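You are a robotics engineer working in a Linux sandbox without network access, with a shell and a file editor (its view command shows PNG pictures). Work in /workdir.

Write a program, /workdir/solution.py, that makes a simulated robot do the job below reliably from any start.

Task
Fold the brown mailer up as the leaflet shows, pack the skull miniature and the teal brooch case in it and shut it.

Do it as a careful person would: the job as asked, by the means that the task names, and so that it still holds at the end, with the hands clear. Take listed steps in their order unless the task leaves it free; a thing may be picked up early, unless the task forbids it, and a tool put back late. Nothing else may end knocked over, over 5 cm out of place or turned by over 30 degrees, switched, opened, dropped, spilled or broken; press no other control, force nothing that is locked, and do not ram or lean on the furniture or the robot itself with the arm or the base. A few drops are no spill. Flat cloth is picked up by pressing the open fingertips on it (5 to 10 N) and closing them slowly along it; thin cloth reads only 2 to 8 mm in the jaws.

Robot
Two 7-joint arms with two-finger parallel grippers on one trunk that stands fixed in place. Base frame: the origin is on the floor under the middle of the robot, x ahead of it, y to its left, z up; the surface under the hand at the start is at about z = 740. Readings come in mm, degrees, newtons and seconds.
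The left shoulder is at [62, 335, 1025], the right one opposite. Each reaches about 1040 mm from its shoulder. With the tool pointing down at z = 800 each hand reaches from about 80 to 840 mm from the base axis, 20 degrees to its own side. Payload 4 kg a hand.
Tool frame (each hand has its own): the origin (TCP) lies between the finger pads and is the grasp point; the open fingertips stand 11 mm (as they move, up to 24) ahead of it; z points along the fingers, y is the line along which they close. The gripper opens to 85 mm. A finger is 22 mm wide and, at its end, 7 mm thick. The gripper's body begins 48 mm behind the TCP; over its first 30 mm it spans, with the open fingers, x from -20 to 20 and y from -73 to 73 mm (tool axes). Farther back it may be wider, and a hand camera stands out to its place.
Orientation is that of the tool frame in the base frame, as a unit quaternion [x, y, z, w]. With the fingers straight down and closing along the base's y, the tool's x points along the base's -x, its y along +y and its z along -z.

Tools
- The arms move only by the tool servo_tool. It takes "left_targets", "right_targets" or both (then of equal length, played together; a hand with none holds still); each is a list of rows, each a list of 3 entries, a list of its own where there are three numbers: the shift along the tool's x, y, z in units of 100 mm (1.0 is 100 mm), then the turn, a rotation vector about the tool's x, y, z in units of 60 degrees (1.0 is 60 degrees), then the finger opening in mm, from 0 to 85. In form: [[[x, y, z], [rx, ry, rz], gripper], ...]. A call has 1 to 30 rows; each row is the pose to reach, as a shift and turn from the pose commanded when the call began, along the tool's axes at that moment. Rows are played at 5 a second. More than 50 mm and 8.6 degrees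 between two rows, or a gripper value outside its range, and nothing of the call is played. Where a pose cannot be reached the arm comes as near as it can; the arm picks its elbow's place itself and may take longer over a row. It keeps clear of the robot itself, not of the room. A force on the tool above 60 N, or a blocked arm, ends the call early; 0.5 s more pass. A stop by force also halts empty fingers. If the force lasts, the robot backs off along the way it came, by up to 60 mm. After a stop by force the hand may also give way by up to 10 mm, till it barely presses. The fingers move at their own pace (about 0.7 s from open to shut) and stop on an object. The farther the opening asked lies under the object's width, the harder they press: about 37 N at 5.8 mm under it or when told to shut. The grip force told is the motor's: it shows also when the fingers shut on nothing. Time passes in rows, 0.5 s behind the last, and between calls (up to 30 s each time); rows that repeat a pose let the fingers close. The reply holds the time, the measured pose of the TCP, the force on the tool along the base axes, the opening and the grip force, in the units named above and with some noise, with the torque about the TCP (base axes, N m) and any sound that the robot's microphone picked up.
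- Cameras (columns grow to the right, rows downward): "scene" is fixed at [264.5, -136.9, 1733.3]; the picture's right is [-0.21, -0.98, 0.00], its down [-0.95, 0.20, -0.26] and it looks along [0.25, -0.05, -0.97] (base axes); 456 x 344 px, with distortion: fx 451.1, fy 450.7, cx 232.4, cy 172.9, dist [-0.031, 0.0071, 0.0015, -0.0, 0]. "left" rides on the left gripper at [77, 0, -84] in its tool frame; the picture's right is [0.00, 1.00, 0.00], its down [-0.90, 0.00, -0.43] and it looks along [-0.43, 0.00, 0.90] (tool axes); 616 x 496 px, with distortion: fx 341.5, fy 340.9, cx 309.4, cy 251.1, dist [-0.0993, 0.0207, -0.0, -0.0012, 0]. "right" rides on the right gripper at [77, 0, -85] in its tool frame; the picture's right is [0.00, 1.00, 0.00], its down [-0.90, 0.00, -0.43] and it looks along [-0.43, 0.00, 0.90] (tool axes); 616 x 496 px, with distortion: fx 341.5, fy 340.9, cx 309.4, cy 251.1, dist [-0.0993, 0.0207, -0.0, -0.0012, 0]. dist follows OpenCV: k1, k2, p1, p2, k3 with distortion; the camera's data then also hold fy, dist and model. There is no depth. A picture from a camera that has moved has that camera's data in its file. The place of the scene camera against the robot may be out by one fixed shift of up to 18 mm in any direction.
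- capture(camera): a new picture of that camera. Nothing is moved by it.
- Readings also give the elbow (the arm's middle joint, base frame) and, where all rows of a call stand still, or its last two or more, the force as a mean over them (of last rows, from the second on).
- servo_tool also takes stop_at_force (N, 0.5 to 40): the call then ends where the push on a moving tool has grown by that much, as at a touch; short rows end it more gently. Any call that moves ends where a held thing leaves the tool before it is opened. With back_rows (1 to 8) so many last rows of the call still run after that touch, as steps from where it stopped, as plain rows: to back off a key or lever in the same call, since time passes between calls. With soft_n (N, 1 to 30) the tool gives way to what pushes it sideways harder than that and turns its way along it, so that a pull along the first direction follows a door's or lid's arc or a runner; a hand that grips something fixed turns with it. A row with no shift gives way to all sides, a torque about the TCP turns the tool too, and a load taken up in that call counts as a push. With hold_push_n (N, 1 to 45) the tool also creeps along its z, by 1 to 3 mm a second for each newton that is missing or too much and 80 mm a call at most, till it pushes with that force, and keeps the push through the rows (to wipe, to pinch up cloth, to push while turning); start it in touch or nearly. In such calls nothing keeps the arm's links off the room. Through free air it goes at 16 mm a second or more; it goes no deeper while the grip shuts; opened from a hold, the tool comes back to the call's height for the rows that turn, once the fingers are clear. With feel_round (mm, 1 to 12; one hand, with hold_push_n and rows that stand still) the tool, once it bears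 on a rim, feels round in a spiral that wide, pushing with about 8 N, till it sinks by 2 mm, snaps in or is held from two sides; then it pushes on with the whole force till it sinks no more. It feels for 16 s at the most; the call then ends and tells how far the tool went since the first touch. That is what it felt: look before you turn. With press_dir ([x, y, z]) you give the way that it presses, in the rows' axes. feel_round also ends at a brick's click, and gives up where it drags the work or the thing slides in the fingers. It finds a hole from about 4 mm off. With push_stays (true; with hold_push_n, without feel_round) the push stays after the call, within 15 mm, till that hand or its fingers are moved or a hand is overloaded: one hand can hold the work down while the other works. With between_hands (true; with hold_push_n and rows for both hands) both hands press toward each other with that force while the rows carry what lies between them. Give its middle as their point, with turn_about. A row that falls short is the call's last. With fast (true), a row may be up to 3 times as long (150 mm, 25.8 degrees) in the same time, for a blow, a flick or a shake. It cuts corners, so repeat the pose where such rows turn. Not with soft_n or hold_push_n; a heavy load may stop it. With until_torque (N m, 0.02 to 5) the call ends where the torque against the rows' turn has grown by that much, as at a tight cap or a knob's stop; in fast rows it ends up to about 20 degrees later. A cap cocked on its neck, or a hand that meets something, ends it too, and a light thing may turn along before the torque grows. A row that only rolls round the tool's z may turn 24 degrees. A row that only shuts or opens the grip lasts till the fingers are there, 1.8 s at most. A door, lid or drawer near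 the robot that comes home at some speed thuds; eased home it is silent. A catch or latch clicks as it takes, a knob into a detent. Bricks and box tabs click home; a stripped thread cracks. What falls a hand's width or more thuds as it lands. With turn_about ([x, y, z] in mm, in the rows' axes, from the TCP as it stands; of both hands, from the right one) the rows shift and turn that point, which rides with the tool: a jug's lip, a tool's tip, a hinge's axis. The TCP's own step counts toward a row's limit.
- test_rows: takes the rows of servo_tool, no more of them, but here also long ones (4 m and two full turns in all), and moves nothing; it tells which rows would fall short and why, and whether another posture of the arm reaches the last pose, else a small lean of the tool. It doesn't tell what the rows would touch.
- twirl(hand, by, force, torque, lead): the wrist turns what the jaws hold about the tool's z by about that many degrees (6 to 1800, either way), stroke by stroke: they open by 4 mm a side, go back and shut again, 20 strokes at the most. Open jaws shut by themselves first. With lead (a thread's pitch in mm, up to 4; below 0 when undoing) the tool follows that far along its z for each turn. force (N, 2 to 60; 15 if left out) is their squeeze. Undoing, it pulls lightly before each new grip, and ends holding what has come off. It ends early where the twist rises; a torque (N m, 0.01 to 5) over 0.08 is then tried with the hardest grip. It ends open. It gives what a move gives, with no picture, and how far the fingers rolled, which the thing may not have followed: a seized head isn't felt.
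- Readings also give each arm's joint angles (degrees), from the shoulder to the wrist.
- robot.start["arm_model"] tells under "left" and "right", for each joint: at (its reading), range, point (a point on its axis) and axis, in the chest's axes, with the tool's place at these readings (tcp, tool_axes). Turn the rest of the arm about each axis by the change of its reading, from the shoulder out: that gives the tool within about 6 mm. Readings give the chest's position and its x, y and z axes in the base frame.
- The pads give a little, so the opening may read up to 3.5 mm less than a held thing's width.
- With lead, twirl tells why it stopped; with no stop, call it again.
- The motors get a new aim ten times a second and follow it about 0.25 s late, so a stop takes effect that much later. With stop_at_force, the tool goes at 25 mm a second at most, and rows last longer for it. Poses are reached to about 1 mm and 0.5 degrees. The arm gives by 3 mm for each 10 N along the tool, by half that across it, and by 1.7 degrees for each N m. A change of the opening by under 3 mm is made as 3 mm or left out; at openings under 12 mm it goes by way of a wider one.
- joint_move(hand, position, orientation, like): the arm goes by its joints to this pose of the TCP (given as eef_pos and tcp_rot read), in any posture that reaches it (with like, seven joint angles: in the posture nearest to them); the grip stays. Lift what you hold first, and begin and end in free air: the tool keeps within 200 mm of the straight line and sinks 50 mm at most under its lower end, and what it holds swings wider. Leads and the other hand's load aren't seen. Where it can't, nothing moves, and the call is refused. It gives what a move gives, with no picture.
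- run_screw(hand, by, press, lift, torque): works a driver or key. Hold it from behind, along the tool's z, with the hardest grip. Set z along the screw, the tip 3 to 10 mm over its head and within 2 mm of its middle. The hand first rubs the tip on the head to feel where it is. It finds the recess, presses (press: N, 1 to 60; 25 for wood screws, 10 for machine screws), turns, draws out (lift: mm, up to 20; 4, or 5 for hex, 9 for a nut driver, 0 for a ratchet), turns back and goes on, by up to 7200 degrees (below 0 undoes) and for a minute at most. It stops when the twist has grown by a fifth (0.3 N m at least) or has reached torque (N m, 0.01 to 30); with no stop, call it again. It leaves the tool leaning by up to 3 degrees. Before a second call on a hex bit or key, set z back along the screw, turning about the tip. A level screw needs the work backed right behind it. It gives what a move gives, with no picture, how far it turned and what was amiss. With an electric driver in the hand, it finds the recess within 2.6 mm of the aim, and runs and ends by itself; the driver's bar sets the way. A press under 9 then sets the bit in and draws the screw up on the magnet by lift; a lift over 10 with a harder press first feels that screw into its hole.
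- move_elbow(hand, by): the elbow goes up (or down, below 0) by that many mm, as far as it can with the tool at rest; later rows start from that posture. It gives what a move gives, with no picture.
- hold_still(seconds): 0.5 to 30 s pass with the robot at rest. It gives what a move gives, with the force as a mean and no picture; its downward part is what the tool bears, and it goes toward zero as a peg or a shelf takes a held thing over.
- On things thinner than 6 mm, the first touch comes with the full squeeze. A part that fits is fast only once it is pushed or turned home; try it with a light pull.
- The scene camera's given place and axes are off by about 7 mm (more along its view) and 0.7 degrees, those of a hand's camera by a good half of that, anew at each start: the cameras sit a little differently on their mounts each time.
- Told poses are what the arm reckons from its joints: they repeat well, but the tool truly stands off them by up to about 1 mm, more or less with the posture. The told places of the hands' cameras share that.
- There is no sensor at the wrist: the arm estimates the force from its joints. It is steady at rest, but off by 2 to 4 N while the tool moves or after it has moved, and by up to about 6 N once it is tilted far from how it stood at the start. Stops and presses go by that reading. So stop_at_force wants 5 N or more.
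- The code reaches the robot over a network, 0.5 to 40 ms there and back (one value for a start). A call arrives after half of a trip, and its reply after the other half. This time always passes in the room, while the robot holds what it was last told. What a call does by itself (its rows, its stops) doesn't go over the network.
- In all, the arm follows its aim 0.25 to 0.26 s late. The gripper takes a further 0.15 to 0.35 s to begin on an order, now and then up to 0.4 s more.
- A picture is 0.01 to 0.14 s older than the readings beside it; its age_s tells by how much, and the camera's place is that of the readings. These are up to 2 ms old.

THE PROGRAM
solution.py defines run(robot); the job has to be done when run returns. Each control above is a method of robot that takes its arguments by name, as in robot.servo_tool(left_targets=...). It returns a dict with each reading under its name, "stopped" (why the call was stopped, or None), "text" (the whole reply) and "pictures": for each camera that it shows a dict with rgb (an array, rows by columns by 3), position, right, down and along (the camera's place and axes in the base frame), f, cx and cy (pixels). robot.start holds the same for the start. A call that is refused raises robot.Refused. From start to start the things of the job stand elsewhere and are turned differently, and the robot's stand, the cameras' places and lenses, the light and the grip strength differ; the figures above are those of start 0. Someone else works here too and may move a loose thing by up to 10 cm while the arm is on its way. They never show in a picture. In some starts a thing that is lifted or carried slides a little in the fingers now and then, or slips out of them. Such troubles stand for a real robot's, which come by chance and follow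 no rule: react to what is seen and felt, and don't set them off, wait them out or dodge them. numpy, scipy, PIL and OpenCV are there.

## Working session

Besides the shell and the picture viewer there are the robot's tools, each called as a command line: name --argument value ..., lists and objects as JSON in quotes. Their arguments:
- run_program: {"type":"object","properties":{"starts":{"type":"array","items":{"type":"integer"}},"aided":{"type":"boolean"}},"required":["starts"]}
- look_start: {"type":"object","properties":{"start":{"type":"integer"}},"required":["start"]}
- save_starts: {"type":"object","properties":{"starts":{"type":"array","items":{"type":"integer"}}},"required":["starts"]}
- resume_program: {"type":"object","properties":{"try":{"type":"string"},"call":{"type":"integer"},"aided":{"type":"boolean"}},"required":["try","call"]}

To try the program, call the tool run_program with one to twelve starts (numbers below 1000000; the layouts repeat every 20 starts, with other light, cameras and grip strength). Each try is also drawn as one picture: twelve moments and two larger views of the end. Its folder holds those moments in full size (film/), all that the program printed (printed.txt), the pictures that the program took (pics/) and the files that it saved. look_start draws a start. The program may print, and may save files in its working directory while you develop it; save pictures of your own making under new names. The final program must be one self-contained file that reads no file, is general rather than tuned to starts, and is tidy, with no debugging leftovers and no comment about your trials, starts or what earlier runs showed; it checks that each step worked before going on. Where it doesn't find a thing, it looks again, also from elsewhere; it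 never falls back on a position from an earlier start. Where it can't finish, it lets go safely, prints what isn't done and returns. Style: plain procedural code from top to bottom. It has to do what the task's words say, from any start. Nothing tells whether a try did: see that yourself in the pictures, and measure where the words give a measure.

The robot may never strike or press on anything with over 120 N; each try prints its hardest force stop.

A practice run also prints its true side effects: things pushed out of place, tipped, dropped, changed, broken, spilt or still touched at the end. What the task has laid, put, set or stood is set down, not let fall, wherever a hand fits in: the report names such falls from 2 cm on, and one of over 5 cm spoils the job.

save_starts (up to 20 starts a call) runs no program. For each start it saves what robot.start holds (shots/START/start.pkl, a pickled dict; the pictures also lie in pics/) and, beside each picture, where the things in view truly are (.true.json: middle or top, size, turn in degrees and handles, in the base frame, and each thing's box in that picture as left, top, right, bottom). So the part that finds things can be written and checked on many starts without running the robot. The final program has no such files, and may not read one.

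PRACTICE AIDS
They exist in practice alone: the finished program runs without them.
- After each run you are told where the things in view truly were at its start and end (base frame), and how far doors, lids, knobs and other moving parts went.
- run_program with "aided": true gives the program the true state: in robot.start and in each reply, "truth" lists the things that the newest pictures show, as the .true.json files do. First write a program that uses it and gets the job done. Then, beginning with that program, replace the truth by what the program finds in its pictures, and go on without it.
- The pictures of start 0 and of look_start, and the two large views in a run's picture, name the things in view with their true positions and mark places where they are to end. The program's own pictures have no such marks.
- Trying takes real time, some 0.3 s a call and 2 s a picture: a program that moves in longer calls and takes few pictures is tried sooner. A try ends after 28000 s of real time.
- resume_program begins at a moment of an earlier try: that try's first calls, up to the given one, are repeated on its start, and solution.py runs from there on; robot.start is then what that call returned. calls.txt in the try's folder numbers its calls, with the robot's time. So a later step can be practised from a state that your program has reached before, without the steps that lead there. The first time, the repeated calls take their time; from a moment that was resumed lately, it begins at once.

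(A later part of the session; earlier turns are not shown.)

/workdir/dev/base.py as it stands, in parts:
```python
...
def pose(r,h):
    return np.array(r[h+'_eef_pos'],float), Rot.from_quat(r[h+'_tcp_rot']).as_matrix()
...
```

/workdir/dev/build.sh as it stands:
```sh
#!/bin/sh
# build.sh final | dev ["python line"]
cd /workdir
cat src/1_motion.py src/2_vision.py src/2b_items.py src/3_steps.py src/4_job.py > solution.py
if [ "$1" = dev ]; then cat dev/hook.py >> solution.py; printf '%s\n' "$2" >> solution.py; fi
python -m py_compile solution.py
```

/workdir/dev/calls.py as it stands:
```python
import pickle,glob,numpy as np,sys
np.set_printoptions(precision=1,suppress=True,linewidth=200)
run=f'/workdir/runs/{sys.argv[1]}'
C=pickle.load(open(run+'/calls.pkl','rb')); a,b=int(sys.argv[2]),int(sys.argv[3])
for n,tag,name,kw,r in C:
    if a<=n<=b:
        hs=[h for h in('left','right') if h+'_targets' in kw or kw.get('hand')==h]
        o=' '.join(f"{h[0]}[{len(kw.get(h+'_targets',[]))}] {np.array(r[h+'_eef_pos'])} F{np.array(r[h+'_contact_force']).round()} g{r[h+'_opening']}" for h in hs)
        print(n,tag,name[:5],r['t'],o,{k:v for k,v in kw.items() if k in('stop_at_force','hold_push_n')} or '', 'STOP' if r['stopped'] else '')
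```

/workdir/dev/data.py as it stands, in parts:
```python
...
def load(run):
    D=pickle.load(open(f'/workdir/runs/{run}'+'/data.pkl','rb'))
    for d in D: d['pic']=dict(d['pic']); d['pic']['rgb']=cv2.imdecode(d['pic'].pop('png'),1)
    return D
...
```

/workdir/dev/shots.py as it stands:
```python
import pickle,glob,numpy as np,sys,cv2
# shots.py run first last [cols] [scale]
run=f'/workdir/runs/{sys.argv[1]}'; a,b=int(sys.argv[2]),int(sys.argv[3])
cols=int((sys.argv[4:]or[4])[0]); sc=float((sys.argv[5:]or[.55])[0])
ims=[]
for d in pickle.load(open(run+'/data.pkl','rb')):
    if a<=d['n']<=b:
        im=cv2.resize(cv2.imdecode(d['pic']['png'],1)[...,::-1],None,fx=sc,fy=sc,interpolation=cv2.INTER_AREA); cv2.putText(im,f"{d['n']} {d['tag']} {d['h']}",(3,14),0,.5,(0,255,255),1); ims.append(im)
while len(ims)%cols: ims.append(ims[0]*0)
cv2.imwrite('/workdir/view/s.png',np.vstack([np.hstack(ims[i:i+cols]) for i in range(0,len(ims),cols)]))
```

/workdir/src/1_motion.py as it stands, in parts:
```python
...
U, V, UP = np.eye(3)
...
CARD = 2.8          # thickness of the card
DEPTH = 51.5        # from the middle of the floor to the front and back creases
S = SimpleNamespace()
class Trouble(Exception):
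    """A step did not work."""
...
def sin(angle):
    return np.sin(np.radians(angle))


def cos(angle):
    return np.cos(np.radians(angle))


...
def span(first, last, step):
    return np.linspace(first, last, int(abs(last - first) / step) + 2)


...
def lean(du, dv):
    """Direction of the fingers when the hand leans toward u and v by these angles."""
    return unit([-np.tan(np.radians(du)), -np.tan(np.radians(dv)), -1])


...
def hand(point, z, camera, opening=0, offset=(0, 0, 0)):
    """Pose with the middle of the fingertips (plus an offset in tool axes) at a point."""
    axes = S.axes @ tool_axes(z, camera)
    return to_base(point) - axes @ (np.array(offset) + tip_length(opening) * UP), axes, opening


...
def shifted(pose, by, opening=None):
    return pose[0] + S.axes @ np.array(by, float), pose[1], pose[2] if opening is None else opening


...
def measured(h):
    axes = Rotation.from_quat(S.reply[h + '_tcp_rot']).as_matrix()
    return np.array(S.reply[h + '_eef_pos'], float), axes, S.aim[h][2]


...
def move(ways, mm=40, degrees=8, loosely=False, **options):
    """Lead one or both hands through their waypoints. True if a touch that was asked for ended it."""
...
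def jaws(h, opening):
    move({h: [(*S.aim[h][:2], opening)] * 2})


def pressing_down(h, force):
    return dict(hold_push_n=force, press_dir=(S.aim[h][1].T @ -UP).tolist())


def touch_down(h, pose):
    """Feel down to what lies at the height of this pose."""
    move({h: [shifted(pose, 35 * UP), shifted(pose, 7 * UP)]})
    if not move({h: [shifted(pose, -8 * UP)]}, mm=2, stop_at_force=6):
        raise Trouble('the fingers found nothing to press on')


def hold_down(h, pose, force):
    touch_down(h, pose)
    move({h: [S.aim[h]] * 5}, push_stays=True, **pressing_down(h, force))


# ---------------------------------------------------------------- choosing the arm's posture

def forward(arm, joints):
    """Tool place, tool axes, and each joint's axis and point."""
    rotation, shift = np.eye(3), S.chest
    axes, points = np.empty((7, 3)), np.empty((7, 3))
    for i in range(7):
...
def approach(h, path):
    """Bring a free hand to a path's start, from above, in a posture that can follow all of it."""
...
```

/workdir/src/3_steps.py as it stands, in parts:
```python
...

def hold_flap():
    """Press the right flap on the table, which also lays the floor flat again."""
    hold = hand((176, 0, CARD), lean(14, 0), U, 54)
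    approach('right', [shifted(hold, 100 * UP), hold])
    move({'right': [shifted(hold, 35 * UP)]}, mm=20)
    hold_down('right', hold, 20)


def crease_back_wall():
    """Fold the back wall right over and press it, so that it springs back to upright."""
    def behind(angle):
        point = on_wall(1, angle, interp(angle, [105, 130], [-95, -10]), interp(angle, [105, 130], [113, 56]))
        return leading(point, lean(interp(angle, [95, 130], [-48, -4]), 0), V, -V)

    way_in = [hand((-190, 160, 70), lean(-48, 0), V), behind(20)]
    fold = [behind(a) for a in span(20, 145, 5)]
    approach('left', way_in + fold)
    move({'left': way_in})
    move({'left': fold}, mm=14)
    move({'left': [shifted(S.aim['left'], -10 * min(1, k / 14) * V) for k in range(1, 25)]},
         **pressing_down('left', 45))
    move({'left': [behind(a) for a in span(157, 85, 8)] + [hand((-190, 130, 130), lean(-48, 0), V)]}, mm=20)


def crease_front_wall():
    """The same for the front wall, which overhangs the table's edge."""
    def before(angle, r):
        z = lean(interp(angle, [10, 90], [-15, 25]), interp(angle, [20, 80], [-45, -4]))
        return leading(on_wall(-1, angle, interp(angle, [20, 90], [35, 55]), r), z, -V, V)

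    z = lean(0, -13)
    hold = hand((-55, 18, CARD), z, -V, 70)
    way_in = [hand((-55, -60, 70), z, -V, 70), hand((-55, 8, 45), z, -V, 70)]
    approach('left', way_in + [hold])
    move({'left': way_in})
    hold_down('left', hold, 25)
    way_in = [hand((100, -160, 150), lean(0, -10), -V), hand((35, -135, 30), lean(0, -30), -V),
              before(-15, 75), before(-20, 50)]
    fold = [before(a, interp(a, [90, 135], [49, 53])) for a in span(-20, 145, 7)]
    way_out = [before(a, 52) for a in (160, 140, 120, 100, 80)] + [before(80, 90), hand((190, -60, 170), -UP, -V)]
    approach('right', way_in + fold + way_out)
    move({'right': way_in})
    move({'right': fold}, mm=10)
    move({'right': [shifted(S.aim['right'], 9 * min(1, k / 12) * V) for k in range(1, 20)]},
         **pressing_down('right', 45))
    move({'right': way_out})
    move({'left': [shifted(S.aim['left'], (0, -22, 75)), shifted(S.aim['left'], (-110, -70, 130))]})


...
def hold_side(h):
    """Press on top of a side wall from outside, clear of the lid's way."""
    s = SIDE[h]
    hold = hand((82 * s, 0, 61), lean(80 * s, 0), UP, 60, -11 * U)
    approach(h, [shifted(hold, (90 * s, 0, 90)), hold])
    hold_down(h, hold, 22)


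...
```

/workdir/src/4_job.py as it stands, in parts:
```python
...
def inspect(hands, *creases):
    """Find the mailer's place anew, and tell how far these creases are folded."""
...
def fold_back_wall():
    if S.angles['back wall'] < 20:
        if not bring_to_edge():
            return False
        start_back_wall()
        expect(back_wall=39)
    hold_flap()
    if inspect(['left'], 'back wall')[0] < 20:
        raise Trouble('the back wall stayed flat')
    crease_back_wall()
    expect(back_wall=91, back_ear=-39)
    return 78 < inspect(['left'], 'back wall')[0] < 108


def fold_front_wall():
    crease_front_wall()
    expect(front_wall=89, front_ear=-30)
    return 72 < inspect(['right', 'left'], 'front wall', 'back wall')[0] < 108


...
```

View /workdir/view/s.png

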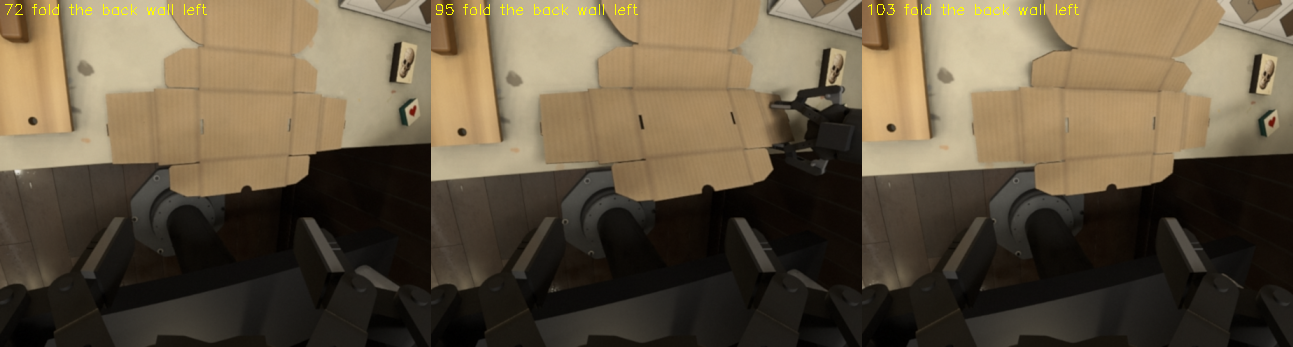

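```bash
cd /workdir && python - <<'E'
import re
p='src/1_motion.py'; s=open(p).read()
old=s[s.index("def touch_down(h, pose):"):s.index("# ---------------------------------------------------------------- choosing the arm's posture")]
new='''def hold_down(h, pose, force):
    """Feel down to what lies at the height of this pose, and keep pressing on it."""
    move({h: [shifted(pose, 7 * UP)]}, mm=25)
    if not move({h: [shifted(pose, -8 * UP)]}, mm=2, stop_at_force=6):
        raise Trouble('the fingers found nothing to press on')
    move({h: [S.aim[h]] * 5}, push_stays=True, **pressing_down(h, force))
    if measured(h)[0][2] > pose[0][2] + 8:
        raise Trouble('the card does not lie flat under the fingers')


'''
s=s.replace(old,new); open(p,'w').write(s)
p='src/3_steps.py'; s=open(p).read()
old=s[s.index("def hold_flap():"):s.index("def crease_back_wall():")]
new='''def hold_flap():
    """Tip the floor down on the table again by its right flap, and hold it there."""
    z = lean(14, 0)
    tip = [hand((176, DEPTH - 60 * cos(a), CARD + 7 + 60 * sin(a)), z, U) for a in span(60, 0, 6)]
    hold = hand((176, 0, CARD), z, U, 54)
    approach('right', [shifted(tip[0], 40 * UP)] + tip + [hold])
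    move({'right': tip}, mm=8)
    jaws('right', 54)
    hold_down('right', hold, 20)


'''
s=s.replace(old,new)
s=s.replace("way_in = [hand((-55, -60, 70), z, -V, 70), hand((-55, 8, 45), z, -V, 70)]","way_in = [hand((-55, -60, 70), z, -V, 70), hand((-55, 8, 45), z, -V, 70), shifted(hold, 35 * UP)]")
s=s.replace("""    approach(h, [shifted(hold, (90 * s, 0, 90)), hold])
    hold_down(h, hold, 22)""","""    approach(h, [shifted(hold, (90 * s, 0, 90)), hold])
    move({h: [shifted(hold, 35 * UP)]})
    hold_down(h, hold, 22)""")
open(p,'w').write(s)
p='src/4_job.py'; s=open(p).read()
s=s.replace("return 78 < inspect(['left'], 'back wall')[0] < 108","return inspect(['left'], 'back wall')[0] > 75")
s=s.replace("return 72 < inspect(['right', 'left'], 'front wall', 'back wall')[0] < 108","return inspect(['right', 'left'], 'front wall', 'back wall')[0] > 72")
open(p,'w').write(s)
E
grep -n "touch_down" src/*.py dev/*.py | head; for r in 047_start6 047_start9 050_start2; do python - <<E
import pickle,numpy as np
C=pickle.load(open('/workdir/runs/$r/calls.pkl','rb'))
for c in C:
    kw,r=c[-2],c[-1]
    if kw.get('push_stays'):
        h='left' if 'left_targets' in kw else 'right'
        print(c[0],c[1],h,r[h+'_eef_pos'],r[h+'_opening'])
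E
done; dev/build.sh dev; timeout 500 python dev/dry.py 0 | tail -8
```

```text
dev/exp.py:7:    approach(h,[shifted(grip,60*UP),grip]); touch_down(h,grip); tr('touch')
68 bw1 left [551.4, 8.1, 767.2] 42.2
85 bw1 right [461.4, -218.0, 764.4] 54.8
86 bw1 right [461.4, -214.3, 762.8] 56.8
104 fw left [494.4, 6.7, 756.8] 76.9
281 hold right [506.1, -129.1, 814.3] 60.7
94 bw1 left [552.1, 124.4, 767.3] 43.2
109 bw1 right [463.8, -100.7, 762.0] 58.2
125 fw left [474.7, 126.7, 755.7] 79.7
292 hold right [510.2, -18.4, 812.2] 61.1
65 fold the back wall left [554.2, 123.5, 768.1] 41.6
80 fold the back wall right [478.6, -104.2, 770.4] 59.2
97 fold the back wall right [499.2, -112.5, 764.1] 56.0
113 fold the front wall left [504.7, 120.8, 759.1] 73.6
290 shut the lid right [511.2, -14.5, 813.9] 60.0

## 0 < l:5(j7) r:32(j7) J | < r:18(j7) Jr z990 x503 y-337..-284 | fbw l:3(j7) r:17(j7) Jllrrrl z967 x733 y-284..307 | ffw l:24(j4) r:16(j4) Jrrrr z986 x735 y-310..-116 wall 101 | dfe l:26(j7) r:35(j4) J | tel l:15(j4) Jlll z1003 x718 y25..241 | ter l:21(j5) r:14(j4) Jlllrrr z979 x741 y-319..266 | sbw r:16(j6) J | lsr l:35(j4) r:19(j5) J | lsl l:17(j6) r:17(j5) J | pt r:13(j5) J | ps r:14(j5) J | blf l:19(j5) r:16(j6) Jrll z989 x475 y-245..263 | s l:19(j5) r:14(j6) Jlll z989 x730 y142..415 | The mailer is folded, packed and shut.
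t 556 cpu 8
```

run_program --starts '[0,5,12,7]' --aided true

```text
start 0: the program ran to its end; ended at 622 s after 309 calls; force stops 0; side effects: none; picture: runs/051_start0/film.png
truly, at the start (base frame, mm): brown mailer middle [529.0, -17.0, 741.0], turned -72.0 degrees; skull miniature middle [589.0, -281.0, 748.0], turned -102.0 degrees; brown mailer inside top [533.0, -16.0, 743.0], turned -72.0 degrees; teal brooch case middle [492.0, -378.0, 748.0], turned -57.0 degrees; brown mailer left front ear middle [422.0, 56.0, 741.0], turned to -0.0 degrees (shut 90.0, open 0.0); brown mailer left outer wall middle [494.0, 90.0, 741.0], turned to -0.0 degrees (shut 90.0, open 0.0); brown mailer left wall top middle [484.0, 121.0, 741.0], turned to -0.0 degrees (shut 90.0, open 0.0); brown mailer front wall middle [453.0, -42.0, 741.0], turned to 0.0 degrees (shut 90.0, open 0.0); brown mailer left inner wall middle [475.0, 151.0, 741.0], turned to -0.0 degrees (shut 90.0, open 0.0); brown mailer left back ear middle [573.0, 105.0, 741.0], turned to 0.0 degrees (shut 90.0, open 0.0); brown mailer back wall middle [606.0, 8.0, 741.0], turned to -0.0 degrees (shut 90.0, open 0.0); leaflet middle [758.0, -356.0, 873.0], turned -90.0 degrees; brown mailer right front ear middle [486.0, -139.0, 741.0], turned to -0.0 degrees (shut 90.0, open 0.0); brown mailer right outer wall middle [564.0, -124.0, 741.0], turned to -0.0 degrees (shut 90.0, open 0.0); brown mailer left lid wing middle [652.0, 121.0, 741.0], turned to 0.0 degrees (shut 90.0, open 0.0); brown mailer lid middle [681.0, 32.0, 741.0], turned to -0.0 degrees (shut 90.0, open 0.0)
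truly, at the end (base frame, mm): brown mailer middle [516.0, 19.0, 741.0], turned -92.0 degrees; brown mailer right wall top middle [514.0, -62.0, 799.0], turned to 94.2 degrees (shut 90.0, open 0.0); brown mailer left wall top middle [518.0, 99.0, 800.0], turned to 90.1 degrees (shut 90.0, open 0.0); brown mailer right lid wing middle [515.0, -49.0, 777.0], turned to 103.3 degrees (shut 90.0, open 0.0); brown mailer right outer wall middle [514.0, -65.0, 771.0], turned to 89.5 degrees (shut 90.0, open 0.0); brown mailer right inner wall middle [514.0, -58.0, 771.0], turned to 85.0 degrees (shut 90.0, open 0.0); brown mailer lid middle [517.0, 18.0, 798.0], turned to 91.5 degrees (shut 90.0, open 0.0); brown mailer left lid wing middle [519.0, 87.0, 777.0], turned to 98.5 degrees (shut 90.0, open 0.0); brown mailer left outer wall middle [518.0, 102.0, 771.0], turned to 89.5 degrees (shut 90.0, open 0.0); brown mailer left inner wall middle [518.0, 95.0, 771.0], turned to 89.2 degrees (shut 90.0, open 0.0); brown mailer back wall middle [567.0, 17.0, 771.0], turned to 90.7 degrees (shut 90.0, open 0.0); brown mailer tuck flap middle [467.0, 20.0, 770.0], turned to 88.0 degrees (shut 90.0, open 0.0); brown mailer front wall middle [464.0, 20.0, 770.0], turned to 89.7 degrees (shut 90.0, open 0.0); press platen middle [598.0, 305.0, 761.0], turned 0.0 degrees; leaflet middle [758.0, -356.0, 873.0], turned -90.0 degrees; yellow painting block middle [500.0, 490.0, 749.0], turned -90.0 degrees
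truly, parts that move: brown mailer left front ear turns from 90 (shut) to 0 (open) degrees: -0 at the start, -67.7 to 170.1 on the way, 89.4 at the end; brown mailer left outer wall turns from 90 (shut) to 0 (open) degrees: -0 at the start, -0 to 90.1 on the way, 89.5 at the end; brown mailer left wall top turns from 90 (shut) to 0 (open) degrees: -0 at the start, -0 to 90.4 on the way, 90.1 at the end; brown mailer front wall turns from 90 (shut) to 0 (open) degrees: 0 at the start, 0 to 157.8 on the way, 89.7 at the end; brown mailer left inner wall turns from 90 (shut) to 0 (open) degrees: -0 at the start, -0 to 110.8 on the way, 89.2 at the end; brown mailer left back ear turns from 90 (shut) to 0 (open) degrees: 0 at the start, -78.8 to 163.2 on the way, 89.4 at the end; brown mailer back wall turns from 90 (shut) to 0 (open) degrees: -0 at the start, -0 to 164.9 on the way, 90.7 at the end; brown mailer right front ear turns from 90 (shut) to 0 (open) degrees: -0 at the start, -56.5 to 172 on the way, 89.4 at the end
The mailer is folded, packed and shut.

start 5: the program ran to its end; ended at 520 s after 269 calls; force stops 0; side effects: none; picture: runs/051_start5/film.png
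truly, at the start (base frame, mm): brown mailer middle [527.0, 42.0, 741.0], turned -57.0 degrees; skull miniature middle [568.0, -224.0, 748.0], turned -106.0 degrees; brown mailer inside top [531.0, 45.0, 743.0], turned -57.0 degrees; teal brooch case middle [479.0, -192.0, 748.0], turned 63.0 degrees; brown mailer left back ear middle [538.0, 171.0, 741.0], turned to 0.0 degrees (shut 90.0, open 0.0); brown mailer left outer wall middle [466.0, 137.0, 741.0], turned to -0.0 degrees (shut 90.0, open 0.0); brown mailer back wall middle [595.0, 87.0, 741.0], turned to -0.0 degrees (shut 90.0, open 0.0); brown mailer left wall top middle [448.0, 164.0, 741.0], turned to -0.0 degrees (shut 90.0, open 0.0); brown mailer left lid wing middle [610.0, 208.0, 741.0], turned to 0.0 degrees (shut 90.0, open 0.0); brown mailer left inner wall middle [431.0, 190.0, 741.0], turned to -0.0 degrees (shut 90.0, open 0.0); brown mailer left front ear middle [405.0, 85.0, 741.0], turned to -0.0 degrees (shut 90.0, open 0.0); brown mailer lid middle [661.0, 130.0, 741.0], turned to -0.0 degrees (shut 90.0, open 0.0); brown mailer front wall middle [460.0, -1.0, 741.0], turned to 0.0 degrees (shut 90.0, open 0.0); brown mailer right back ear middle [650.0, 0.0, 741.0], turned to 0.0 degrees (shut 90.0, open 0.0); brown mailer right outer wall middle [589.0, -52.0, 741.0], turned to -0.0 degrees (shut 90.0, open 0.0); brown mailer right lid wing middle [712.0, 52.0, 741.0], turned to 0.0 degrees (shut 90.0, open 0.0)
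truly, at the end (base frame, mm): brown mailer middle [511.0, 66.0, 741.0], turned -90.0 degrees; skull miniature middle [589.0, -281.0, 748.0], turned -91.0 degrees; brown mailer inside top [515.0, 66.0, 743.0], turned -90.0 degrees; teal brooch case middle [491.0, -341.0, 748.0], turned 0.0 degrees; brown mailer right lid wing middle [566.0, -28.0, 850.0], turned to 1.2 degrees (shut 90.0, open 0.0); brown mailer left lid wing middle [567.0, 159.0, 850.0], turned to 1.1 degrees (shut 90.0, open 0.0); brown mailer right inner wall middle [510.0, -75.0, 790.0], turned to 3.9 degrees (shut 90.0, open 0.0); brown mailer tuck flap middle [571.0, 65.0, 924.0], turned to 0.0 degrees (shut 90.0, open 0.0); brown mailer right wall top middle [510.0, -74.0, 758.0], turned to 72.3 degrees (shut 90.0, open 0.0); brown mailer right front ear middle [481.0, -15.0, 769.0], turned to 86.4 degrees (shut 90.0, open 0.0); brown mailer left inner wall middle [512.0, 242.0, 744.0], turned to 0.9 degrees (shut 90.0, open 0.0); brown mailer lid middle [567.0, 65.0, 849.0], turned to -0.4 degrees (shut 90.0, open 0.0); brown mailer left front ear middle [482.0, 147.0, 769.0], turned to 87.8 degrees (shut 90.0, open 0.0); brown mailer left wall top middle [512.0, 211.0, 742.0], turned to 1.1 degrees (shut 90.0, open 0.0); brown mailer right back ear middle [541.0, -18.0, 770.0], turned to 81.9 degrees (shut 90.0, open 0.0); brown mailer right outer wall middle [510.0, -46.0, 748.0], turned to 13.0 degrees (shut 90.0, open 0.0)
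truly, parts that move: brown mailer left back ear turns from 90 (shut) to 0 (open) degrees: 0 at the start, -78.8 to 162.8 on the way, 81.5 at the end; brown mailer left outer wall turns from 90 (shut) to 0 (open) degrees: -0 at the start, -0 to 3.5 on the way, 0.8 at the end; brown mailer back wall turns from 90 (shut) to 0 (open) degrees: -0 at the start, -0 to 165 on the way, 87.7 at the end; brown mailer left wall top turns from 90 (shut) to 0 (open) degrees: -0 at the start, -0 to 1.3 on the way, 1.1 at the end; brown mailer left lid wing turns from 90 (shut) to 0 (open) degrees: 0 at the start, 0 to 1.4 on the way, 1.1 at the end; brown mailer left inner wall turns from 90 (shut) to 0 (open) degrees: -0 at the start, -0 to 1 on the way, 0.9 at the end; brown mailer left front ear turns from 90 (shut) to 0 (open) degrees: -0 at the start, -66.6 to 171.8 on the way, 87.8 at the end; brown mailer lid turns from 90 (shut) to 0 (open) degrees: -0 at the start, -0.4 to 2.8 on the way, -0.4 at the end
check failed: lock the right side
check failed: lock the right side
check failed: lock the right side
Not done: lock the right side, lock the left side, pack the teal brooch case, pack the skull miniature, bend the flaps of the lid, shut the lid.

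start 12: the program ran to its end; ended at 518 s after 260 calls; force stops 0; side effects: none; picture: runs/051_start12/film.png
truly, at the start (base frame, mm): brown mailer middle [593.0, 97.0, 741.0], turned 153.0 degrees; skull miniature middle [555.0, -234.0, 748.0], turned -17.0 degrees; brown mailer inside top [592.0, 93.0, 743.0], turned 153.0 degrees; teal brooch case middle [462.0, -343.0, 748.0], turned -7.0 degrees; brown mailer right front ear middle [538.0, 214.0, 741.0], turned to -0.0 degrees (shut 90.0, open 0.0); brown mailer right wall top middle [464.0, 163.0, 741.0], turned to -0.0 degrees (shut 90.0, open 0.0); brown mailer right outer wall middle [493.0, 148.0, 741.0], turned to -0.0 degrees (shut 90.0, open 0.0); brown mailer right inner wall middle [436.0, 177.0, 741.0], turned to -0.0 degrees (shut 90.0, open 0.0); brown mailer front wall middle [630.0, 168.0, 741.0], turned to 0.0 degrees (shut 90.0, open 0.0); brown mailer right back ear middle [466.0, 73.0, 741.0], turned to 0.0 degrees (shut 90.0, open 0.0); press platen middle [598.0, 355.0, 761.0], turned 0.0 degrees; brown mailer back wall middle [557.0, 25.0, 741.0], turned to -0.0 degrees (shut 90.0, open 0.0); brown mailer right lid wing middle [438.0, -3.0, 741.0], turned to 0.0 degrees (shut 90.0, open 0.0); brown mailer tuck flap middle [487.0, -112.0, 741.0], turned to -0.0 degrees (shut 90.0, open 0.0); brown mailer left front ear middle [721.0, 121.0, 741.0], turned to -0.0 degrees (shut 90.0, open 0.0); brown mailer left outer wall middle [694.0, 46.0, 741.0], turned to -0.0 degrees (shut 90.0, open 0.0)
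truly, at the end (base frame, mm): brown mailer middle [516.0, 70.0, 741.0], turned -90.0 degrees; skull miniature middle [506.0, -259.0, 748.0], turned -38.0 degrees; brown mailer inside top [520.0, 70.0, 743.0], turned -90.0 degrees; teal brooch case middle [524.0, 104.0, 751.0], turned 0.0 degrees; brown mailer left lid wing middle [567.0, 163.0, 850.0], turned to 1.2 degrees (shut 90.0, open 0.0); brown mailer tuck flap middle [568.0, 70.0, 925.0], turned to 0.0 degrees (shut 90.0, open 0.0); brown mailer left wall top middle [515.0, 150.0, 799.0], turned to 93.9 degrees (shut 90.0, open 0.0); brown mailer lid middle [568.0, 70.0, 849.0], turned to 0.8 degrees (shut 90.0, open 0.0); brown mailer left outer wall middle [515.0, 154.0, 771.0], turned to 89.5 degrees (shut 90.0, open 0.0); brown mailer left inner wall middle [515.0, 146.0, 771.0], turned to 85.4 degrees (shut 90.0, open 0.0); brown mailer left back ear middle [545.0, 150.0, 769.0], turned to 89.4 degrees (shut 90.0, open 0.0); brown mailer left front ear middle [486.0, 150.0, 769.0], turned to 89.4 degrees (shut 90.0, open 0.0); brown mailer back wall middle [567.0, 70.0, 771.0], turned to 89.3 degrees (shut 90.0, open 0.0); brown mailer front wall middle [464.0, 70.0, 770.0], turned to 89.9 degrees (shut 90.0, open 0.0); brown mailer right lid wing middle [568.0, -23.0, 850.0], turned to 1.3 degrees (shut 90.0, open 0.0); leaflet middle [720.0, -233.0, 873.0], turned -116.0 degrees
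truly, parts that move: brown mailer right front ear turns from 90 (shut) to 0 (open) degrees: -0 at the start, -56.2 to 172 on the way, 89.4 at the end; brown mailer right wall top turns from 90 (shut) to 0 (open) degrees: -0 at the start, -0.5 to 93.6 on the way, 93.5 at the end; brown mailer right outer wall turns from 90 (shut) to 0 (open) degrees: -0 at the start, -0 to 90.4 on the way, 89.5 at the end; brown mailer right inner wall turns from 90 (shut) to 0 (open) degrees: -0 at the start, -0 to 109.9 on the way, 85.7 at the end; brown mailer front wall turns from 90 (shut) to 0 (open) degrees: 0 at the start, -0.2 to 157.3 on the way, 89.9 at the end; brown mailer right back ear turns from 90 (shut) to 0 (open) degrees: 0 at the start, -78.8 to 163.3 on the way, 89.4 at the end; brown mailer back wall turns from 90 (shut) to 0 (open) degrees: -0 at the start, -0 to 164.8 on the way, 89.3 at the end; brown mailer right lid wing turns from 90 (shut) to 0 (open) degrees: 0 at the start, 0 to 2.1 on the way, 1.3 at the end
pack the skull miniature ^^^
  File "solution.py", line 1302, in run
    if not attempt(step, arguments, tries):
           ~~~~~~~^^^^^^^^^^^^^^^^^^^^^^^^
  File "solution.py", line 1354, in attempt
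    return _attempt(logged,arguments,tries)
  File "solution.py", line 1258, in attempt
    if step(*arguments):
       ~~~~^^^^^^^^^^^^
  File "solution.py", line 1350, in logged
    try: ok=step(*a)
            ~~~~^^^^
  File "solution.py", line 1130, in pack
    if pick_up(name, way):
       ~~~~~~~^^^^^^^^^^^
  File "solution.py", line 1375, in pick_up
    r=_pick(*a); log('      picked',S.robot.n,r,S.reply['right_opening']); return r
  File "solution.py", line 1051, in pick_up
    width, place = ITEMS[name].width, grip_place(name)
                                      ~~~~~~~~~~^^^^^^
  File "solution.py", line 1040, in grip_place
    place = S.items[name]
            ~~~~~~~^^^^^^
KeyError: 'skull miniature'

start 7: the program ran to its end; ended at 653 s after 310 calls; force stops 0; side effects: skull miniature was let fall 3 cm into its place; picture: runs/051_start7/film.png
truly, at the start (base frame, mm): brown mailer middle [597.0, 99.0, 741.0], turned -94.0 degrees; skull miniature middle [571.0, -261.0, 748.0], turned 143.0 degrees; brown mailer inside top [601.0, 99.0, 743.0], turned -94.0 degrees; teal brooch case middle [553.0, -165.0, 748.0], turned 123.0 degrees; brown mailer left front ear middle [525.0, 207.0, 741.0], turned to -0.0 degrees (shut 90.0, open 0.0); brown mailer front wall middle [517.0, 105.0, 741.0], turned to 0.0 degrees (shut 90.0, open 0.0); brown mailer left outer wall middle [604.0, 211.0, 741.0], turned to -0.0 degrees (shut 90.0, open 0.0); brown mailer left wall top middle [607.0, 244.0, 741.0], turned to -0.0 degrees (shut 90.0, open 0.0); brown mailer left inner wall middle [609.0, 275.0, 741.0], turned to -0.0 degrees (shut 90.0, open 0.0); brown mailer left back ear middle [683.0, 196.0, 741.0], turned to 0.0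 degrees (shut 90.0, open 0.0); brown mailer right front ear middle [511.0, 2.0, 741.0], turned to -0.0 degrees (shut 90.0, open 0.0); brown mailer back wall middle [677.0, 94.0, 741.0], turned to -0.0 degrees (shut 90.0, open 0.0); brown mailer right outer wall middle [589.0, -13.0, 741.0], turned to -0.0 degrees (shut 90.0, open 0.0); press platen middle [598.0, 405.0, 761.0], turned 0.0 degrees; leaflet middle [771.0, -253.0, 873.0], turned -97.0 degrees; brown mailer right wall top middle [587.0, -45.0, 741.0], turned to -0.0 degrees (shut 90.0, open 0.0)
truly, at the end (base frame, mm): brown mailer middle [527.0, 68.0, 741.0], turned -86.0 degrees; skull miniature middle [535.0, 42.0, 751.0], turned 94.0 degrees; brown mailer right inner wall middle [534.0, -35.0, 796.0], turned to 64.1 degrees (shut 90.0, open 0.0); brown mailer right wall top middle [536.0, -61.0, 781.0], turned to 52.3 degrees (shut 90.0, open 0.0); brown mailer left wall top middle [522.0, 148.0, 799.0], turned to 93.0 degrees (shut 90.0, open 0.0); brown mailer right lid wing middle [530.0, 5.0, 785.0], turned to 114.6 degrees (shut 90.0, open 0.0); brown mailer right back ear middle [561.0, -12.0, 769.0], turned to 85.3 degrees (shut 90.0, open 0.0); brown mailer left lid wing middle [521.0, 136.0, 784.0], turned to 99.3 degrees (shut 90.0, open 0.0); brown mailer right front ear middle [504.0, -16.0, 769.0], turned to 84.9 degrees (shut 90.0, open 0.0); brown mailer right outer wall middle [534.0, -38.0, 760.0], turned to 38.2 degrees (shut 90.0, open 0.0); brown mailer lid middle [528.0, 68.0, 805.0], turned to 83.8 degrees (shut 90.0, open 0.0); brown mailer left outer wall middle [521.0, 151.0, 771.0], turned to 89.5 degrees (shut 90.0, open 0.0); brown mailer left inner wall middle [522.0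, 144.0, 771.0], turned to 86.3 degrees (shut 90.0, open 0.0); brown mailer tuck flap middle [479.0, 65.0, 784.0], turned to 95.3 degrees (shut 90.0, open 0.0); brown mailer back wall middle [578.0, 71.0, 771.0], turned to 90.5 degrees (shut 90.0, open 0.0); brown mailer front wall middle [476.0, 64.0, 770.0], turned to 90.1 degrees (shut 90.0, open 0.0)
truly, parts that move: brown mailer left front ear turns from 90 (shut) to 0 (open) degrees: -0 at the start, -65.6 to 168.9 on the way, 89.4 at the end; brown mailer front wall turns from 90 (shut) to 0 (open) degrees: 0 at the start, 0 to 157.2 on the way, 90.1 at the end; brown mailer left outer wall turns from 90 (shut) to 0 (open) degrees: -0 at the start, -0 to 89.9 on the way, 89.5 at the end; brown mailer left wall top turns from 90 (shut) to 0 (open) degrees: -0 at the start, -0 to 93.6 on the way, 93 at the end; brown mailer left inner wall turns from 90 (shut) to 0 (open) degrees: -0 at the start, -0 to 101.7 on the way, 86.3 at the end; brown mailer left back ear turns from 90 (shut) to 0 (open) degrees: 0 at the start, -78.8 to 165.6 on the way, 89.4 at the end; brown mailer right front ear turns from 90 (shut) to 0 (open) degrees: -0 at the start, -54.8 to 172 on the way, 84.9 at the end; brown mailer back wall turns from 90 (shut) to 0 (open) degrees: -0 at the start, -0 to 165.2 on the way, 90.5 at the end
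check failed: shut the lid
The mailer is folded, packed and shut.
```

```bash
cd /workdir && for s in 0 5 12 7; do echo "--- $s"; grep -v 'stops so far' runs/051_start$s/log.txt | sed -n '/== fold the back/,$p' | cut -c1-170 | grep -v '^==' | tr -s ' '; done
```

```text
--- 0
 61 [506.1 8.3 -89.8] [0.1 2.3 0.2] [165, 165] 
 72 [462.8 20.5 -90.2] [-0.2 2.5 -0.2] [130, 130] 
 96 [469. 9.6 -86.8] [-1. 2.6 0.2] [59, 59] BW=40/40
 104 [469.8 9. -86.8] [-0.2 2. 0.2] [53, 53] BW=104/93
 129 [472.9 6.2 -85.6] [0.9 0.2 0.4] [170, 170] FW=88/89 BW=92/91
 137 [511.1 20.3 -89.9] [1.1 2.3 0.1] [97, 94] 
 149 [510.2 20.1 -89.9] [0.2 2.1 0.1] [110, 97] BW=82/80 LFE=86/86 LBE=84/82
 155 skull 260 1.37 1.11 [ 589.5 -326. 90. ] [0.5 2. 0. ]
 155 teal 260 1.48 1.10 [ 493.9 -375. 33. ] [1.9 3. 0. ]
 157 [511.3 18.3 -89.9] [1.3 0.3 0.1] [93, 94] 
 176 [513. 18.3 -89.5] [ 1. -0.7 0.5] [108, 109] BW=80/80 RFE=88/88 RBE=84/82
 182 [513. 18.6 -89.6] [ 2. -0.4 0.4] [107, 108] BW=92/91
 ! 192 ['heard: click']
 195 [512.8 20.5 -89.4] [1.8 1.5 0.6] [95, 95] ROW=90/nan
 ! 210 ['heard: click']
 217 [514.8 20.4 -89.5] [1.8 1.4 0.5] [226, 217] LOW=92/90
 221 skull 260 1.33 1.30 [ 589.5 -325.5 89. ] [ 0.5 2.5 -1. ]
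 221 teal 260 1.32 1.10 [ 494.1 -374.7 33. ] [2.1 3.3 0. ]
 224 teal 20 1.40 [ 492.5 -378. 33. ] [0.5 0. 0. ]
 226 teal 20 1.09 [ 492.9 -377.7 32. ] [ 0.9 0.3 -1. ]
 picked 230 True 45.1
 in hand 233 [-0.6 -1.3 20.5] tilt 12 yaw -89.0
 239 skull 55 0.34 None ([589.0, -328.0, 748.0], -90.0)
 239 skull 55 0.30 None ([589.0, -328.0, 748.0], -90.0)
 239 teal 55 1.66 [519.8 53.9 0. ] [0.8 0.9 1. ]
 243 skull 260 1.34 1.33 [ 589.5 -326. 89. ] [ 0.5 2. -1. ]
 246 skull 20 1.30 [ 589. -327.5 90. ] [0. 0.5 0. ]
 248 skull 20 0.96 [ 589. -327. 90.] [0. 1. 0.]
 picked 252 True 50.0
 in hand 255 [-1.1 -0.6 20.5] tilt 12 yaw -90.0
 261 skull 55 1.56 [519.3 -10.7 91. ] [0.3 1.3 0. ]
 261 teal 55 1.66 [519.8 56.4 0. ] [0.8 0.4 0. ]
 288 [516.7 24.2 -90.5] [1.7 2.2 0.5] [190, 189] L=-2/-1 TF=46/48 LW=102/99 RW=104/103
 295 [515.7 24.1 -90.7] [0.7 2.1 0.3] [109, 121] 
 309 [517.8 20.3 -91.3] [1.8 1.3 0.7] [246, 245] L=90/92 TF=88/88
end t 621.5 clock 1266
--- 5
 110 [483.2 66.7 -91.3] [-0.8 0.7 -0.3] [144, 144] 
 121 [464.1 66.3 -90.1] [-0.9 0.3 -0.1] [117, 118] 
 144 [469.3 57.9 -87.6] [-0.7 0.9 -0.6] [49, 50] BW=40/41
 152 [474.2 57.4 -88.8] [-0.8 0.4 0.2] [68, 68] BW=94/93
 175 [477.6 55.5 -87.1] [-0.4 0.5 -0.1] [230, 228] FW=88/88 BW=92/91
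 183 [510.4 66.5 -89.9] [0.4 0.5 0.1] [105, 105] 
 195 [511.9 66.3 -90.1] [ 1.9 1.3 -0.1] [122, 122] BW=82/80 LFE=84/88 LBE=84/82
 201 skull 260 1.50 1.39 [ 587.5 -279.5 89. ] [-1.5 1.5 0. ]
 201 teal 260 1.52 1.49 [ 490.5 -338.5 0. ] [-0.5 2.5 0. ]
 203 [510.9 65. -90.3] [ 0.9 -0. -0.3] [148, 149] 
 218 [511.2 64.3 -90.6] [ 1.2 -0.7 -0.6] [110, 110] BW=80/78 RFE=86/86 RBE=84/82
 224 [510.9 64.2 -90.6] [ 0.9 -0.8 -0.6] [113, 113] BW=92/91
 237 [510.8 64.6 -90.5] [ 0.8 -0.4 -0.5] [92, 90] ROW=48/nan
 FAILED 237
 250 [511. 64.1 -90.7] [ 0. -1.9 -0.7] [104, 106] ROW=16/nan
 FAILED 250
 263 [511. 63.8 -90.6] [ 1. -3.2 -0.6] [95, 96] ROW=20/nan
 FAILED 263
end t 520.0 clock 1038
--- 12
 61 [579.7 115.7 179.8] [-0.3 1.7 -0.2] [16, 160] 
 72 [ 485.9 102.9 -130.9] [-1.1 1.9 0.1] [143, 143] 
 86 [480.6 72. -90. ] [-1.4 2. -0. ] [152, 152] 
 97 [462.1 72.6 -90.2] [-0.9 2.6 -0.2] [122, 122] 
 119 [468. 62.3 -87.2] [-1. 2.3 -0.2] [48, 49] BW=40/40
 127 [467.4 61.8 -87.1] [-1.6 1.8 -0.1] [48, 48] BW=104/93
 150 [469.5 60.1 -86. ] [-0.5 1.1 -0. ] [114, 111] FW=84/88 BW=92/91
 158 [508.6 72.2 -89.7] [-0.4 2.2 0.3] [65, 65] 
 170 [509.1 72. -89.9] [-0.9 2. 0.1] [72, 72] BW=82/80 LFE=90/88 LBE=82/80
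 176 teal 260 1.53 1.54 [ 463.1 -341.4 82. ] [ 1.1 1.6 -1. ]
 176 skull 260 1.52 0.69 [ 506.8 -257.8 141. ] [ 0.8 1.2 -1. ]
 178 [511.2 68.9 -90.1] [ 2.2 -0.1 -0.1] [87, 87] 
 ! 187 ['the right wrist leant on something, up to 37 N']
 193 [515.8 69. -91.1] [ 4.8 -1. -1.1] [74, 75] BW=82/80 RFE=86/88 RBE=86/82
 199 [516.3 68.9 -91.3] [ 5.3 -1.1 -1.3] [74, 74] BW=94/91
 ! 209 ['heard: click']
 212 [516.4 70.7 -89.7] [5.4 0.7 0.3] [61, 59] ROW=90/90
 ! 227 ['heard: click']
 234 [520. 71.3 -89.4] [4. 1.3 0.6] [165, 165] LOW=90/90
 238 teal 260 1.40 1.54 [ 463.6 -341.5 82. ] [ 1.6 1.5 -1. ]
 238 skull 260 1.47 0.71 [ 506.8 -257.1 141. ] [ 0.8 1.9 -1. ]
 241 teal 20 1.32 [ 461.5 -342.3 83. ] [-0.5 0.7 0. ]
 243 teal 20 0.89 [ 461.5 -342.3 83. ] [-0.5 0.7 0. ]
 picked 247 True 44.9
 in hand 250 [-0.7 -0.1 21.2] tilt 12 yaw 1.0
 256 teal 55 1.66 [524. 104.3 0. ] [-0. 0.3 0. ]
 256 skull 55 0.51 None ([506.0, -259.0, 748.0], -38.0)
 256 skull 55 0.87 [508.9 42.7 89. ] [ 2.9 301.7 37. ]
end t 518.4 clock 1017
--- 7
 63 [463.2 80. -89.6] [0.2 1. 0.4] [122, 122] 
 86 [469.8 69.7 -86.4] [-0.2 0.7 -0.4] [53, 53] BW=40/41
 94 [469.4 69.2 -86.3] [-0.6 0.2 -0.3] [54, 53] BW=102/93
 117 [472. 67.8 -85. ] [ 1. -0.2 0. ] [154, 154] FW=86/88 BW=92/90
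 125 [511.5 80.1 -90. ] [ 1.5 0.1 -0. ] [90, 96] 
 137 [511. 80.2 -89.7] [1. 0.2 0.3] [82, 82] BW=82/80 LFE=86/86 LBE=86/83
 143 skull 260 1.48 1.37 [ 571. -259.5 143. ] [0. 1.5 0. ]
 143 teal 260 1.56 1.50 [ 495.5 -340.5 0. ] [1.5 3.5 1. ]
 145 [510.4 80. -89.8] [0.4 0. 0.2] [86, 86] 
 160 [511.9 79.9 -90.1] [ 0.9 -0.1 -0.1] [84, 84] BW=80/78 RFE=86/87 RBE=84/82
 166 [511.3 80. -90. ] [ 0.3 -0. -0. ] [89, 90] BW=92/91
 179 [510.6 82. -89.3] [0.6 1. 0.7] [75, 74] ROW=90/nan
 ! 192 ['heard: click']
 201 [525.8 60.8 -85.5] [ 1.8 -0.2 0.5] [63, 118] LOW=90/90
 205 skull 260 1.38 1.36 [ 570.3 -259.6 143. ] [-0.7 1.4 0. ]
 205 teal 260 1.36 1.51 [ 495. -343. 0.] [1. 1. 1.]
 208 teal 20 1.33 [ 493.5 -343.5 0. ] [-0.5 0.5 1. ]
 210 teal 20 0.97 [ 493. -343.5 -1. ] [-1. 0.5 0. ]
 picked 214 True 44.7
 in hand 217 [-2. -1. 20.9] tilt 12 yaw 94.0
 223 skull 55 0.48 None ([571.0, -261.0, 748.0], 143.0)
 223 skull 55 0.51 None ([571.0, -261.0, 748.0], 143.0)
 223 teal 55 1.68 [526.6 92. 5. ] [-1.4 0. 1. ]
 227 skull 260 1.37 1.44 [ 570.2 -260.8 143. ] [-0.8 0.2 0. ]
 230 skull 20 1.27 [ 570.9 -260.7 143. ] [-0.1 0.3 0. ]
 232 skull 20 1.09 [ 569.9 -261.2 143. ] [-1.1 -0.2 0. ]
 picked 236 True 49.9
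 in hand 239 [-1.3 -0.8 20.1] tilt 14 yaw 94.0
 245 skull 55 1.73 [533.8 32.5 95. ] [-0.2 0.5 0. ]
 245 teal 55 1.67 [527.8 90.1 4. ] [-1.2 0.1 0. ]
 272 [528.2 64.4 -86.2] [ 2.2 -0.6 -0.2] [175, 177] L=-2/-0 TF=44/48 LW=102/100 RW=110/104
 279 [528.7 65.2 -85.8] [ 2.7 -0.8 0.2] [78, 80] 
 293 [529.1 66.4 -86.2] [ 2.1 -0.6 -0.2] [120, 120] L=74/76 TF=104/101
 FAILED 293
 300 [530.2 66.2 -85.5] [ 3.2 -0.8 0.5] [66, 66] 
 310 [529.8 67.7 -86.1] [ 2.8 -0.3 -0.1] [134, 133] L=88/84 TF=90/95
end t 652.8 clock 1337
```

```bash
cd /workdir && for a in "0 183 195" "5 225 250" "7 167 179" "12 179 212"; do set -- $a; echo "--- $1"; python dev/calls.py 051_start$1 $2 $3 | cut -d' ' -f1,6- | cut -c1-150 | tr -s ' '; done; python dev/shots.py 051_start5 224 263 4 0.6
```

```text
--- 0
183 servo 377.4 r[9] [ 507.4 -224.4 831.4] F[1. 2. 1.] g0.0 
184 servo 378.8 l[4] [460.2 79. 803.3] F[ 0. -1. 1.] g2.7 r[4] [ 507.2 -224.5 771.1] F[-0. 2. -1.] g0.0 
185 servo 380.0 r[3] [ 507.2 -189.8 767.7] F[ 1. 1. -1.] g0.0 
186 servo 380.9 l[2] [460.4 73.6 788.6] F[0. 0. 1.] g2.7 
187 servo 385.1 r[18] [506.9 -85.9 863.8] F[0. 1. 0.] g0.0 
188 servo 391.9 r[30] [506.2 -57.9 774.6] F[-0. 2. 1.] g15.1 STOP
189 servo 393.9 r[7] [506.2 -60.7 774.5] F[0. 2. 1.] g9.2 
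190 servo 396.1 r[6] [506.6 -59.4 836.4] F[-0. 1. 0.] g0.0 
191 servo 397.0 r[2] [506.6 -59.3 836.5] F[-0. 2. 0.] g0.0 
192 servo 399.5 r[10] [506.2 -58. 825. ] F[-3. 2. 16.] g0.0 
193 servo 400.8 r[4] [ 483.5 -152.2 884.8] F[-1. 0. -0.] g0.0 
194 servo 402.8 r[7] [ 523.4 -125.1 991.1] F[-1. 2. -1.] g85.3 
--- 5
225 servo 428.6 r[9] [ 500.8 -179.6 831.3] F[ 2. -1. -0.] g0.0 
226 servo 429.9 l[4] [459.8 125.9 802.9] F[ 1. -0. 0.] g2.7 r[4] [ 501.4 -179.8 771.6] F[ 1. -1. 1.] g0.0 
227 servo 431.0 r[3] [ 501. -144.9 767.4] F[ 1. -2. -2.] g0.0 
228 servo 431.9 l[2] [460.2 121. 788.8] F[-0. 1. 1.] g2.7 
229 servo 436.1 r[18] [502.8 -40.6 864. ] F[ 1. -3. -0.] g0.0 
230 servo 443.2 r[30] [503.1 -9.7 779.2] F[-0. 3. 8.] g20.8 
231 servo 444.7 r[5] [503. -11.8 779.5] F[0. 5. 8.] g17.6 
232 servo 446.9 r[6] [502.9 -13.6 836.7] F[ 0. -1. -0.] g0.0 
233 servo 447.8 r[2] [502.9 -13.6 836.7] F[ 0. -1. -0.] g0.0 
234 servo 450.3 r[10] [503.3 -13. 824.8] F[-1. -2. 16.] g0.0 
235 servo 452.4 r[4] [ 479.2 -104.8 884.7] F[ 0. 1. -1.] g0.0 
236 servo 454.3 r[7] [519.8 -79.4 990.6] F[ 0. -1. -2.] g85.3 
238 servo 457.0 r[9] [ 501.8 -177.9 831.5] F[ 1. -2. 0.] g0.0 
239 servo 458.3 l[4] [460.6 126.3 802.9] F[-1. 0. 0.] g2.7 r[4] [ 502. -178.9 771.1] F[ 1. -1. 1.] g0.0 
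240 servo 459.6 r[3] [ 502.2 -143.7 767.2] F[ 3. -3. 0.] g0.0 
241 servo 460.5 l[2] [460.3 120.2 788.6] F[-1. 1. 2.] g2.7 
242 servo 465.3 r[18] [502.6 -41. 863.2] F[ 1. -0. -2.] g0.0 
243 servo 471.9 r[30] [502.7 -12.5 775.2] F[ 3. -0. 3.] g14.7 
244 servo 473.4 r[5] [502.4 -13. 775.4] F[1. 2. 3.] g7.1 
245 servo 475.6 r[6] [502.7 -13.4 835.7] F[-0. -0. 1.] g0.0 
246 servo 476.5 r[2] [502.7 -13.4 835.6] F[-1. -0. 1.] g0.0 
247 servo 479.0 r[10] [502.9 -13.6 815.8] F[0. 0. 0.] g0.0 
248 servo 481.0 r[4] [ 479.1 -104.6 883.5] F[-0. -1. -1.] g0.0 
249 servo 483.3 r[7] [520.1 -78.8 990.4] F[ 1. -0. -1.] g85.3 
--- 7
167 servo 362.1 r[9] [ 503.6 -163.5 831.3] F[1. 1. 0.] g0.0 
168 servo 363.5 l[4] [458.7 140.4 803.2] F[-1. 1. -0.] g2.9 r[4] [ 504. -163.8 771.2] F[2. 2. 1.] g0.0 
169 servo 364.8 r[3] [ 503.8 -128.4 767.3] F[ 2. -0. 1.] g0.0 
170 servo 366.5 l[2] [458.7 134.7 788.7] F[1. 0. 1.] g2.9 
171 servo 370.6 r[18] [503.9 -25.3 862.9] F[1. 0. 0.] g0.0 
172 servo 377.9 r[30] [504.2 5.3 777.8] F[-1. 5. 8.] g19.1 
173 servo 379.4 r[5] [504.3 1.6 778.1] F[-1. 2. 7.] g10.4 
174 servo 381.7 r[6] [504. 2.3 836. ] F[0. 1. 2.] g0.0 
175 servo 382.6 r[2] [504. 2.3 836. ] F[0. 1. 2.] g0.0 
176 servo 385.1 r[10] [504.5 2.5 827.1] F[-3. 0. 20.] g0.0 
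177 servo 386.6 r[4] [480.8 -90.2 884.3] F[-0. 2. -0.] g0.0 
178 servo 388.5 r[7] [521. -63.9 990.7] F[1. 1. 0.] g85.3 
--- 12
179 servo 360.4 l[17] [455.6 133.4 842.7] F[2. 1. 0.] g35.5 
180 servo 361.5 l[3] [459.6 123.7 788.2] F[ 1. 1. -0.] g35.5 
181 servo 362.8 l[4] [459.5 123.7 789.2] F[ 2. 1. -0.] g2.7 
182 servo 365.3 r[3] [ 449.9 -113.5 1008.3] F[-2. -1. 0.] g85.0 
183 joint 368.9 r[0] [ 686.3 -257.6 1099.9] F[-1. 1. -0.] g85.0 
184 joint 372.4 r[0] [ 701.2 -50.5 1229.7] F[-6. 1. -1.] g85.0 
185 joint 375.9 r[0] [ 407.5 31.4 1123.4] F[-4. 2. 1.] g85.0 
186 servo 378.3 r[9] [ 599.7 -122.1 887.6] F[-5. -2. -0.] g0.0 
187 servo 380.2 r[6] [619.5 -51.6 777.5] F[-4. 2. 2.] g0.0 
188 servo 385.7 r[25] [537.4 9.7 777.7] F[-3. 1. 2.] g0.0 
189 servo 389.0 r[12] [403.8 -45.5 784.1] F[-4. 0. 1.] g0.0 
190 servo 394.5 r[25] [477.1 10.9 787. ] F[-2. -1. -0.] g0.0 
191 servo 396.8 r[9] [ 468.4 -110.5 892.4] F[-3. 1. -1.] g0.0 
192 servo 398.5 r[6] [520.9 -74.7 990.2] F[-2. -0. -1.] g83.9 
194 upright servo 402.1 r[9] [ 633. -124.6 855.2] F[-5. 0. 0.] g0.0 
195 upright servo 403.4 r[4] [624.8 -43.6 855.6] F[-2. 1. 1.] g0.0 
196 upright servo 405.6 r[8] [568.7 -42.6 870.5] F[-3. 1. 0.] g0.0 
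197 upright servo 408.1 r[10] [ 632.5 -123.6 855.4] F[-4. -2. -0.] g0.0 
198 upright servo 410.5 r[9] [523.1 -74.5 990.4] F[-1. 1. -1.] g85.0 
200 servo 413.2 r[9] [ 504.4 -174. 832.1] F[-4. 1. -1.] g0.0 
201 servo 414.6 l[4] [459.5 129.9 802.9] F[ 2. 2. -0.] g2.7 r[4] [ 504.3 -173.9 771.3] F[-2. 1. -0.] g0.0 
202 servo 415.6 r[3] [ 504.6 -139.4 767.4] F[-2. -2. -1.] g0.0 
203 servo 416.6 l[2] [460.3 124.3 789.1] F[1. 4. 2.] g2.7 
204 servo 421.4 r[18] [506.6 -36.2 863.2] F[-1. -1. 0.] g0.0 
205 servo 428.6 r[30] [507.7 -9.9 777.2] F[-2. -6. 7.] g10.5 
206 servo 430.1 r[5] [506.9 -10.6 773.6] F[-1. -0. 2.] g9.8 
207 servo 432.3 r[6] [507.3 -9.2 836.2] F[-1. 1. -0.] g0.0 
208 servo 433.2 r[2] [507.3 -9.2 836.2] F[-1. 1. -0.] g0.0 
209 servo 435.8 r[10] [507.6 -7.5 824.9] F[-4. 0. 14.] g0.0 
210 servo 437.1 r[4] [ 481.8 -100.3 883.9] F[-1. 1. 0.] g0.0 
211 servo 439.0 r[7] [522.7 -75.1 990. ] F[-1. -0. 1.] g85.0 
```

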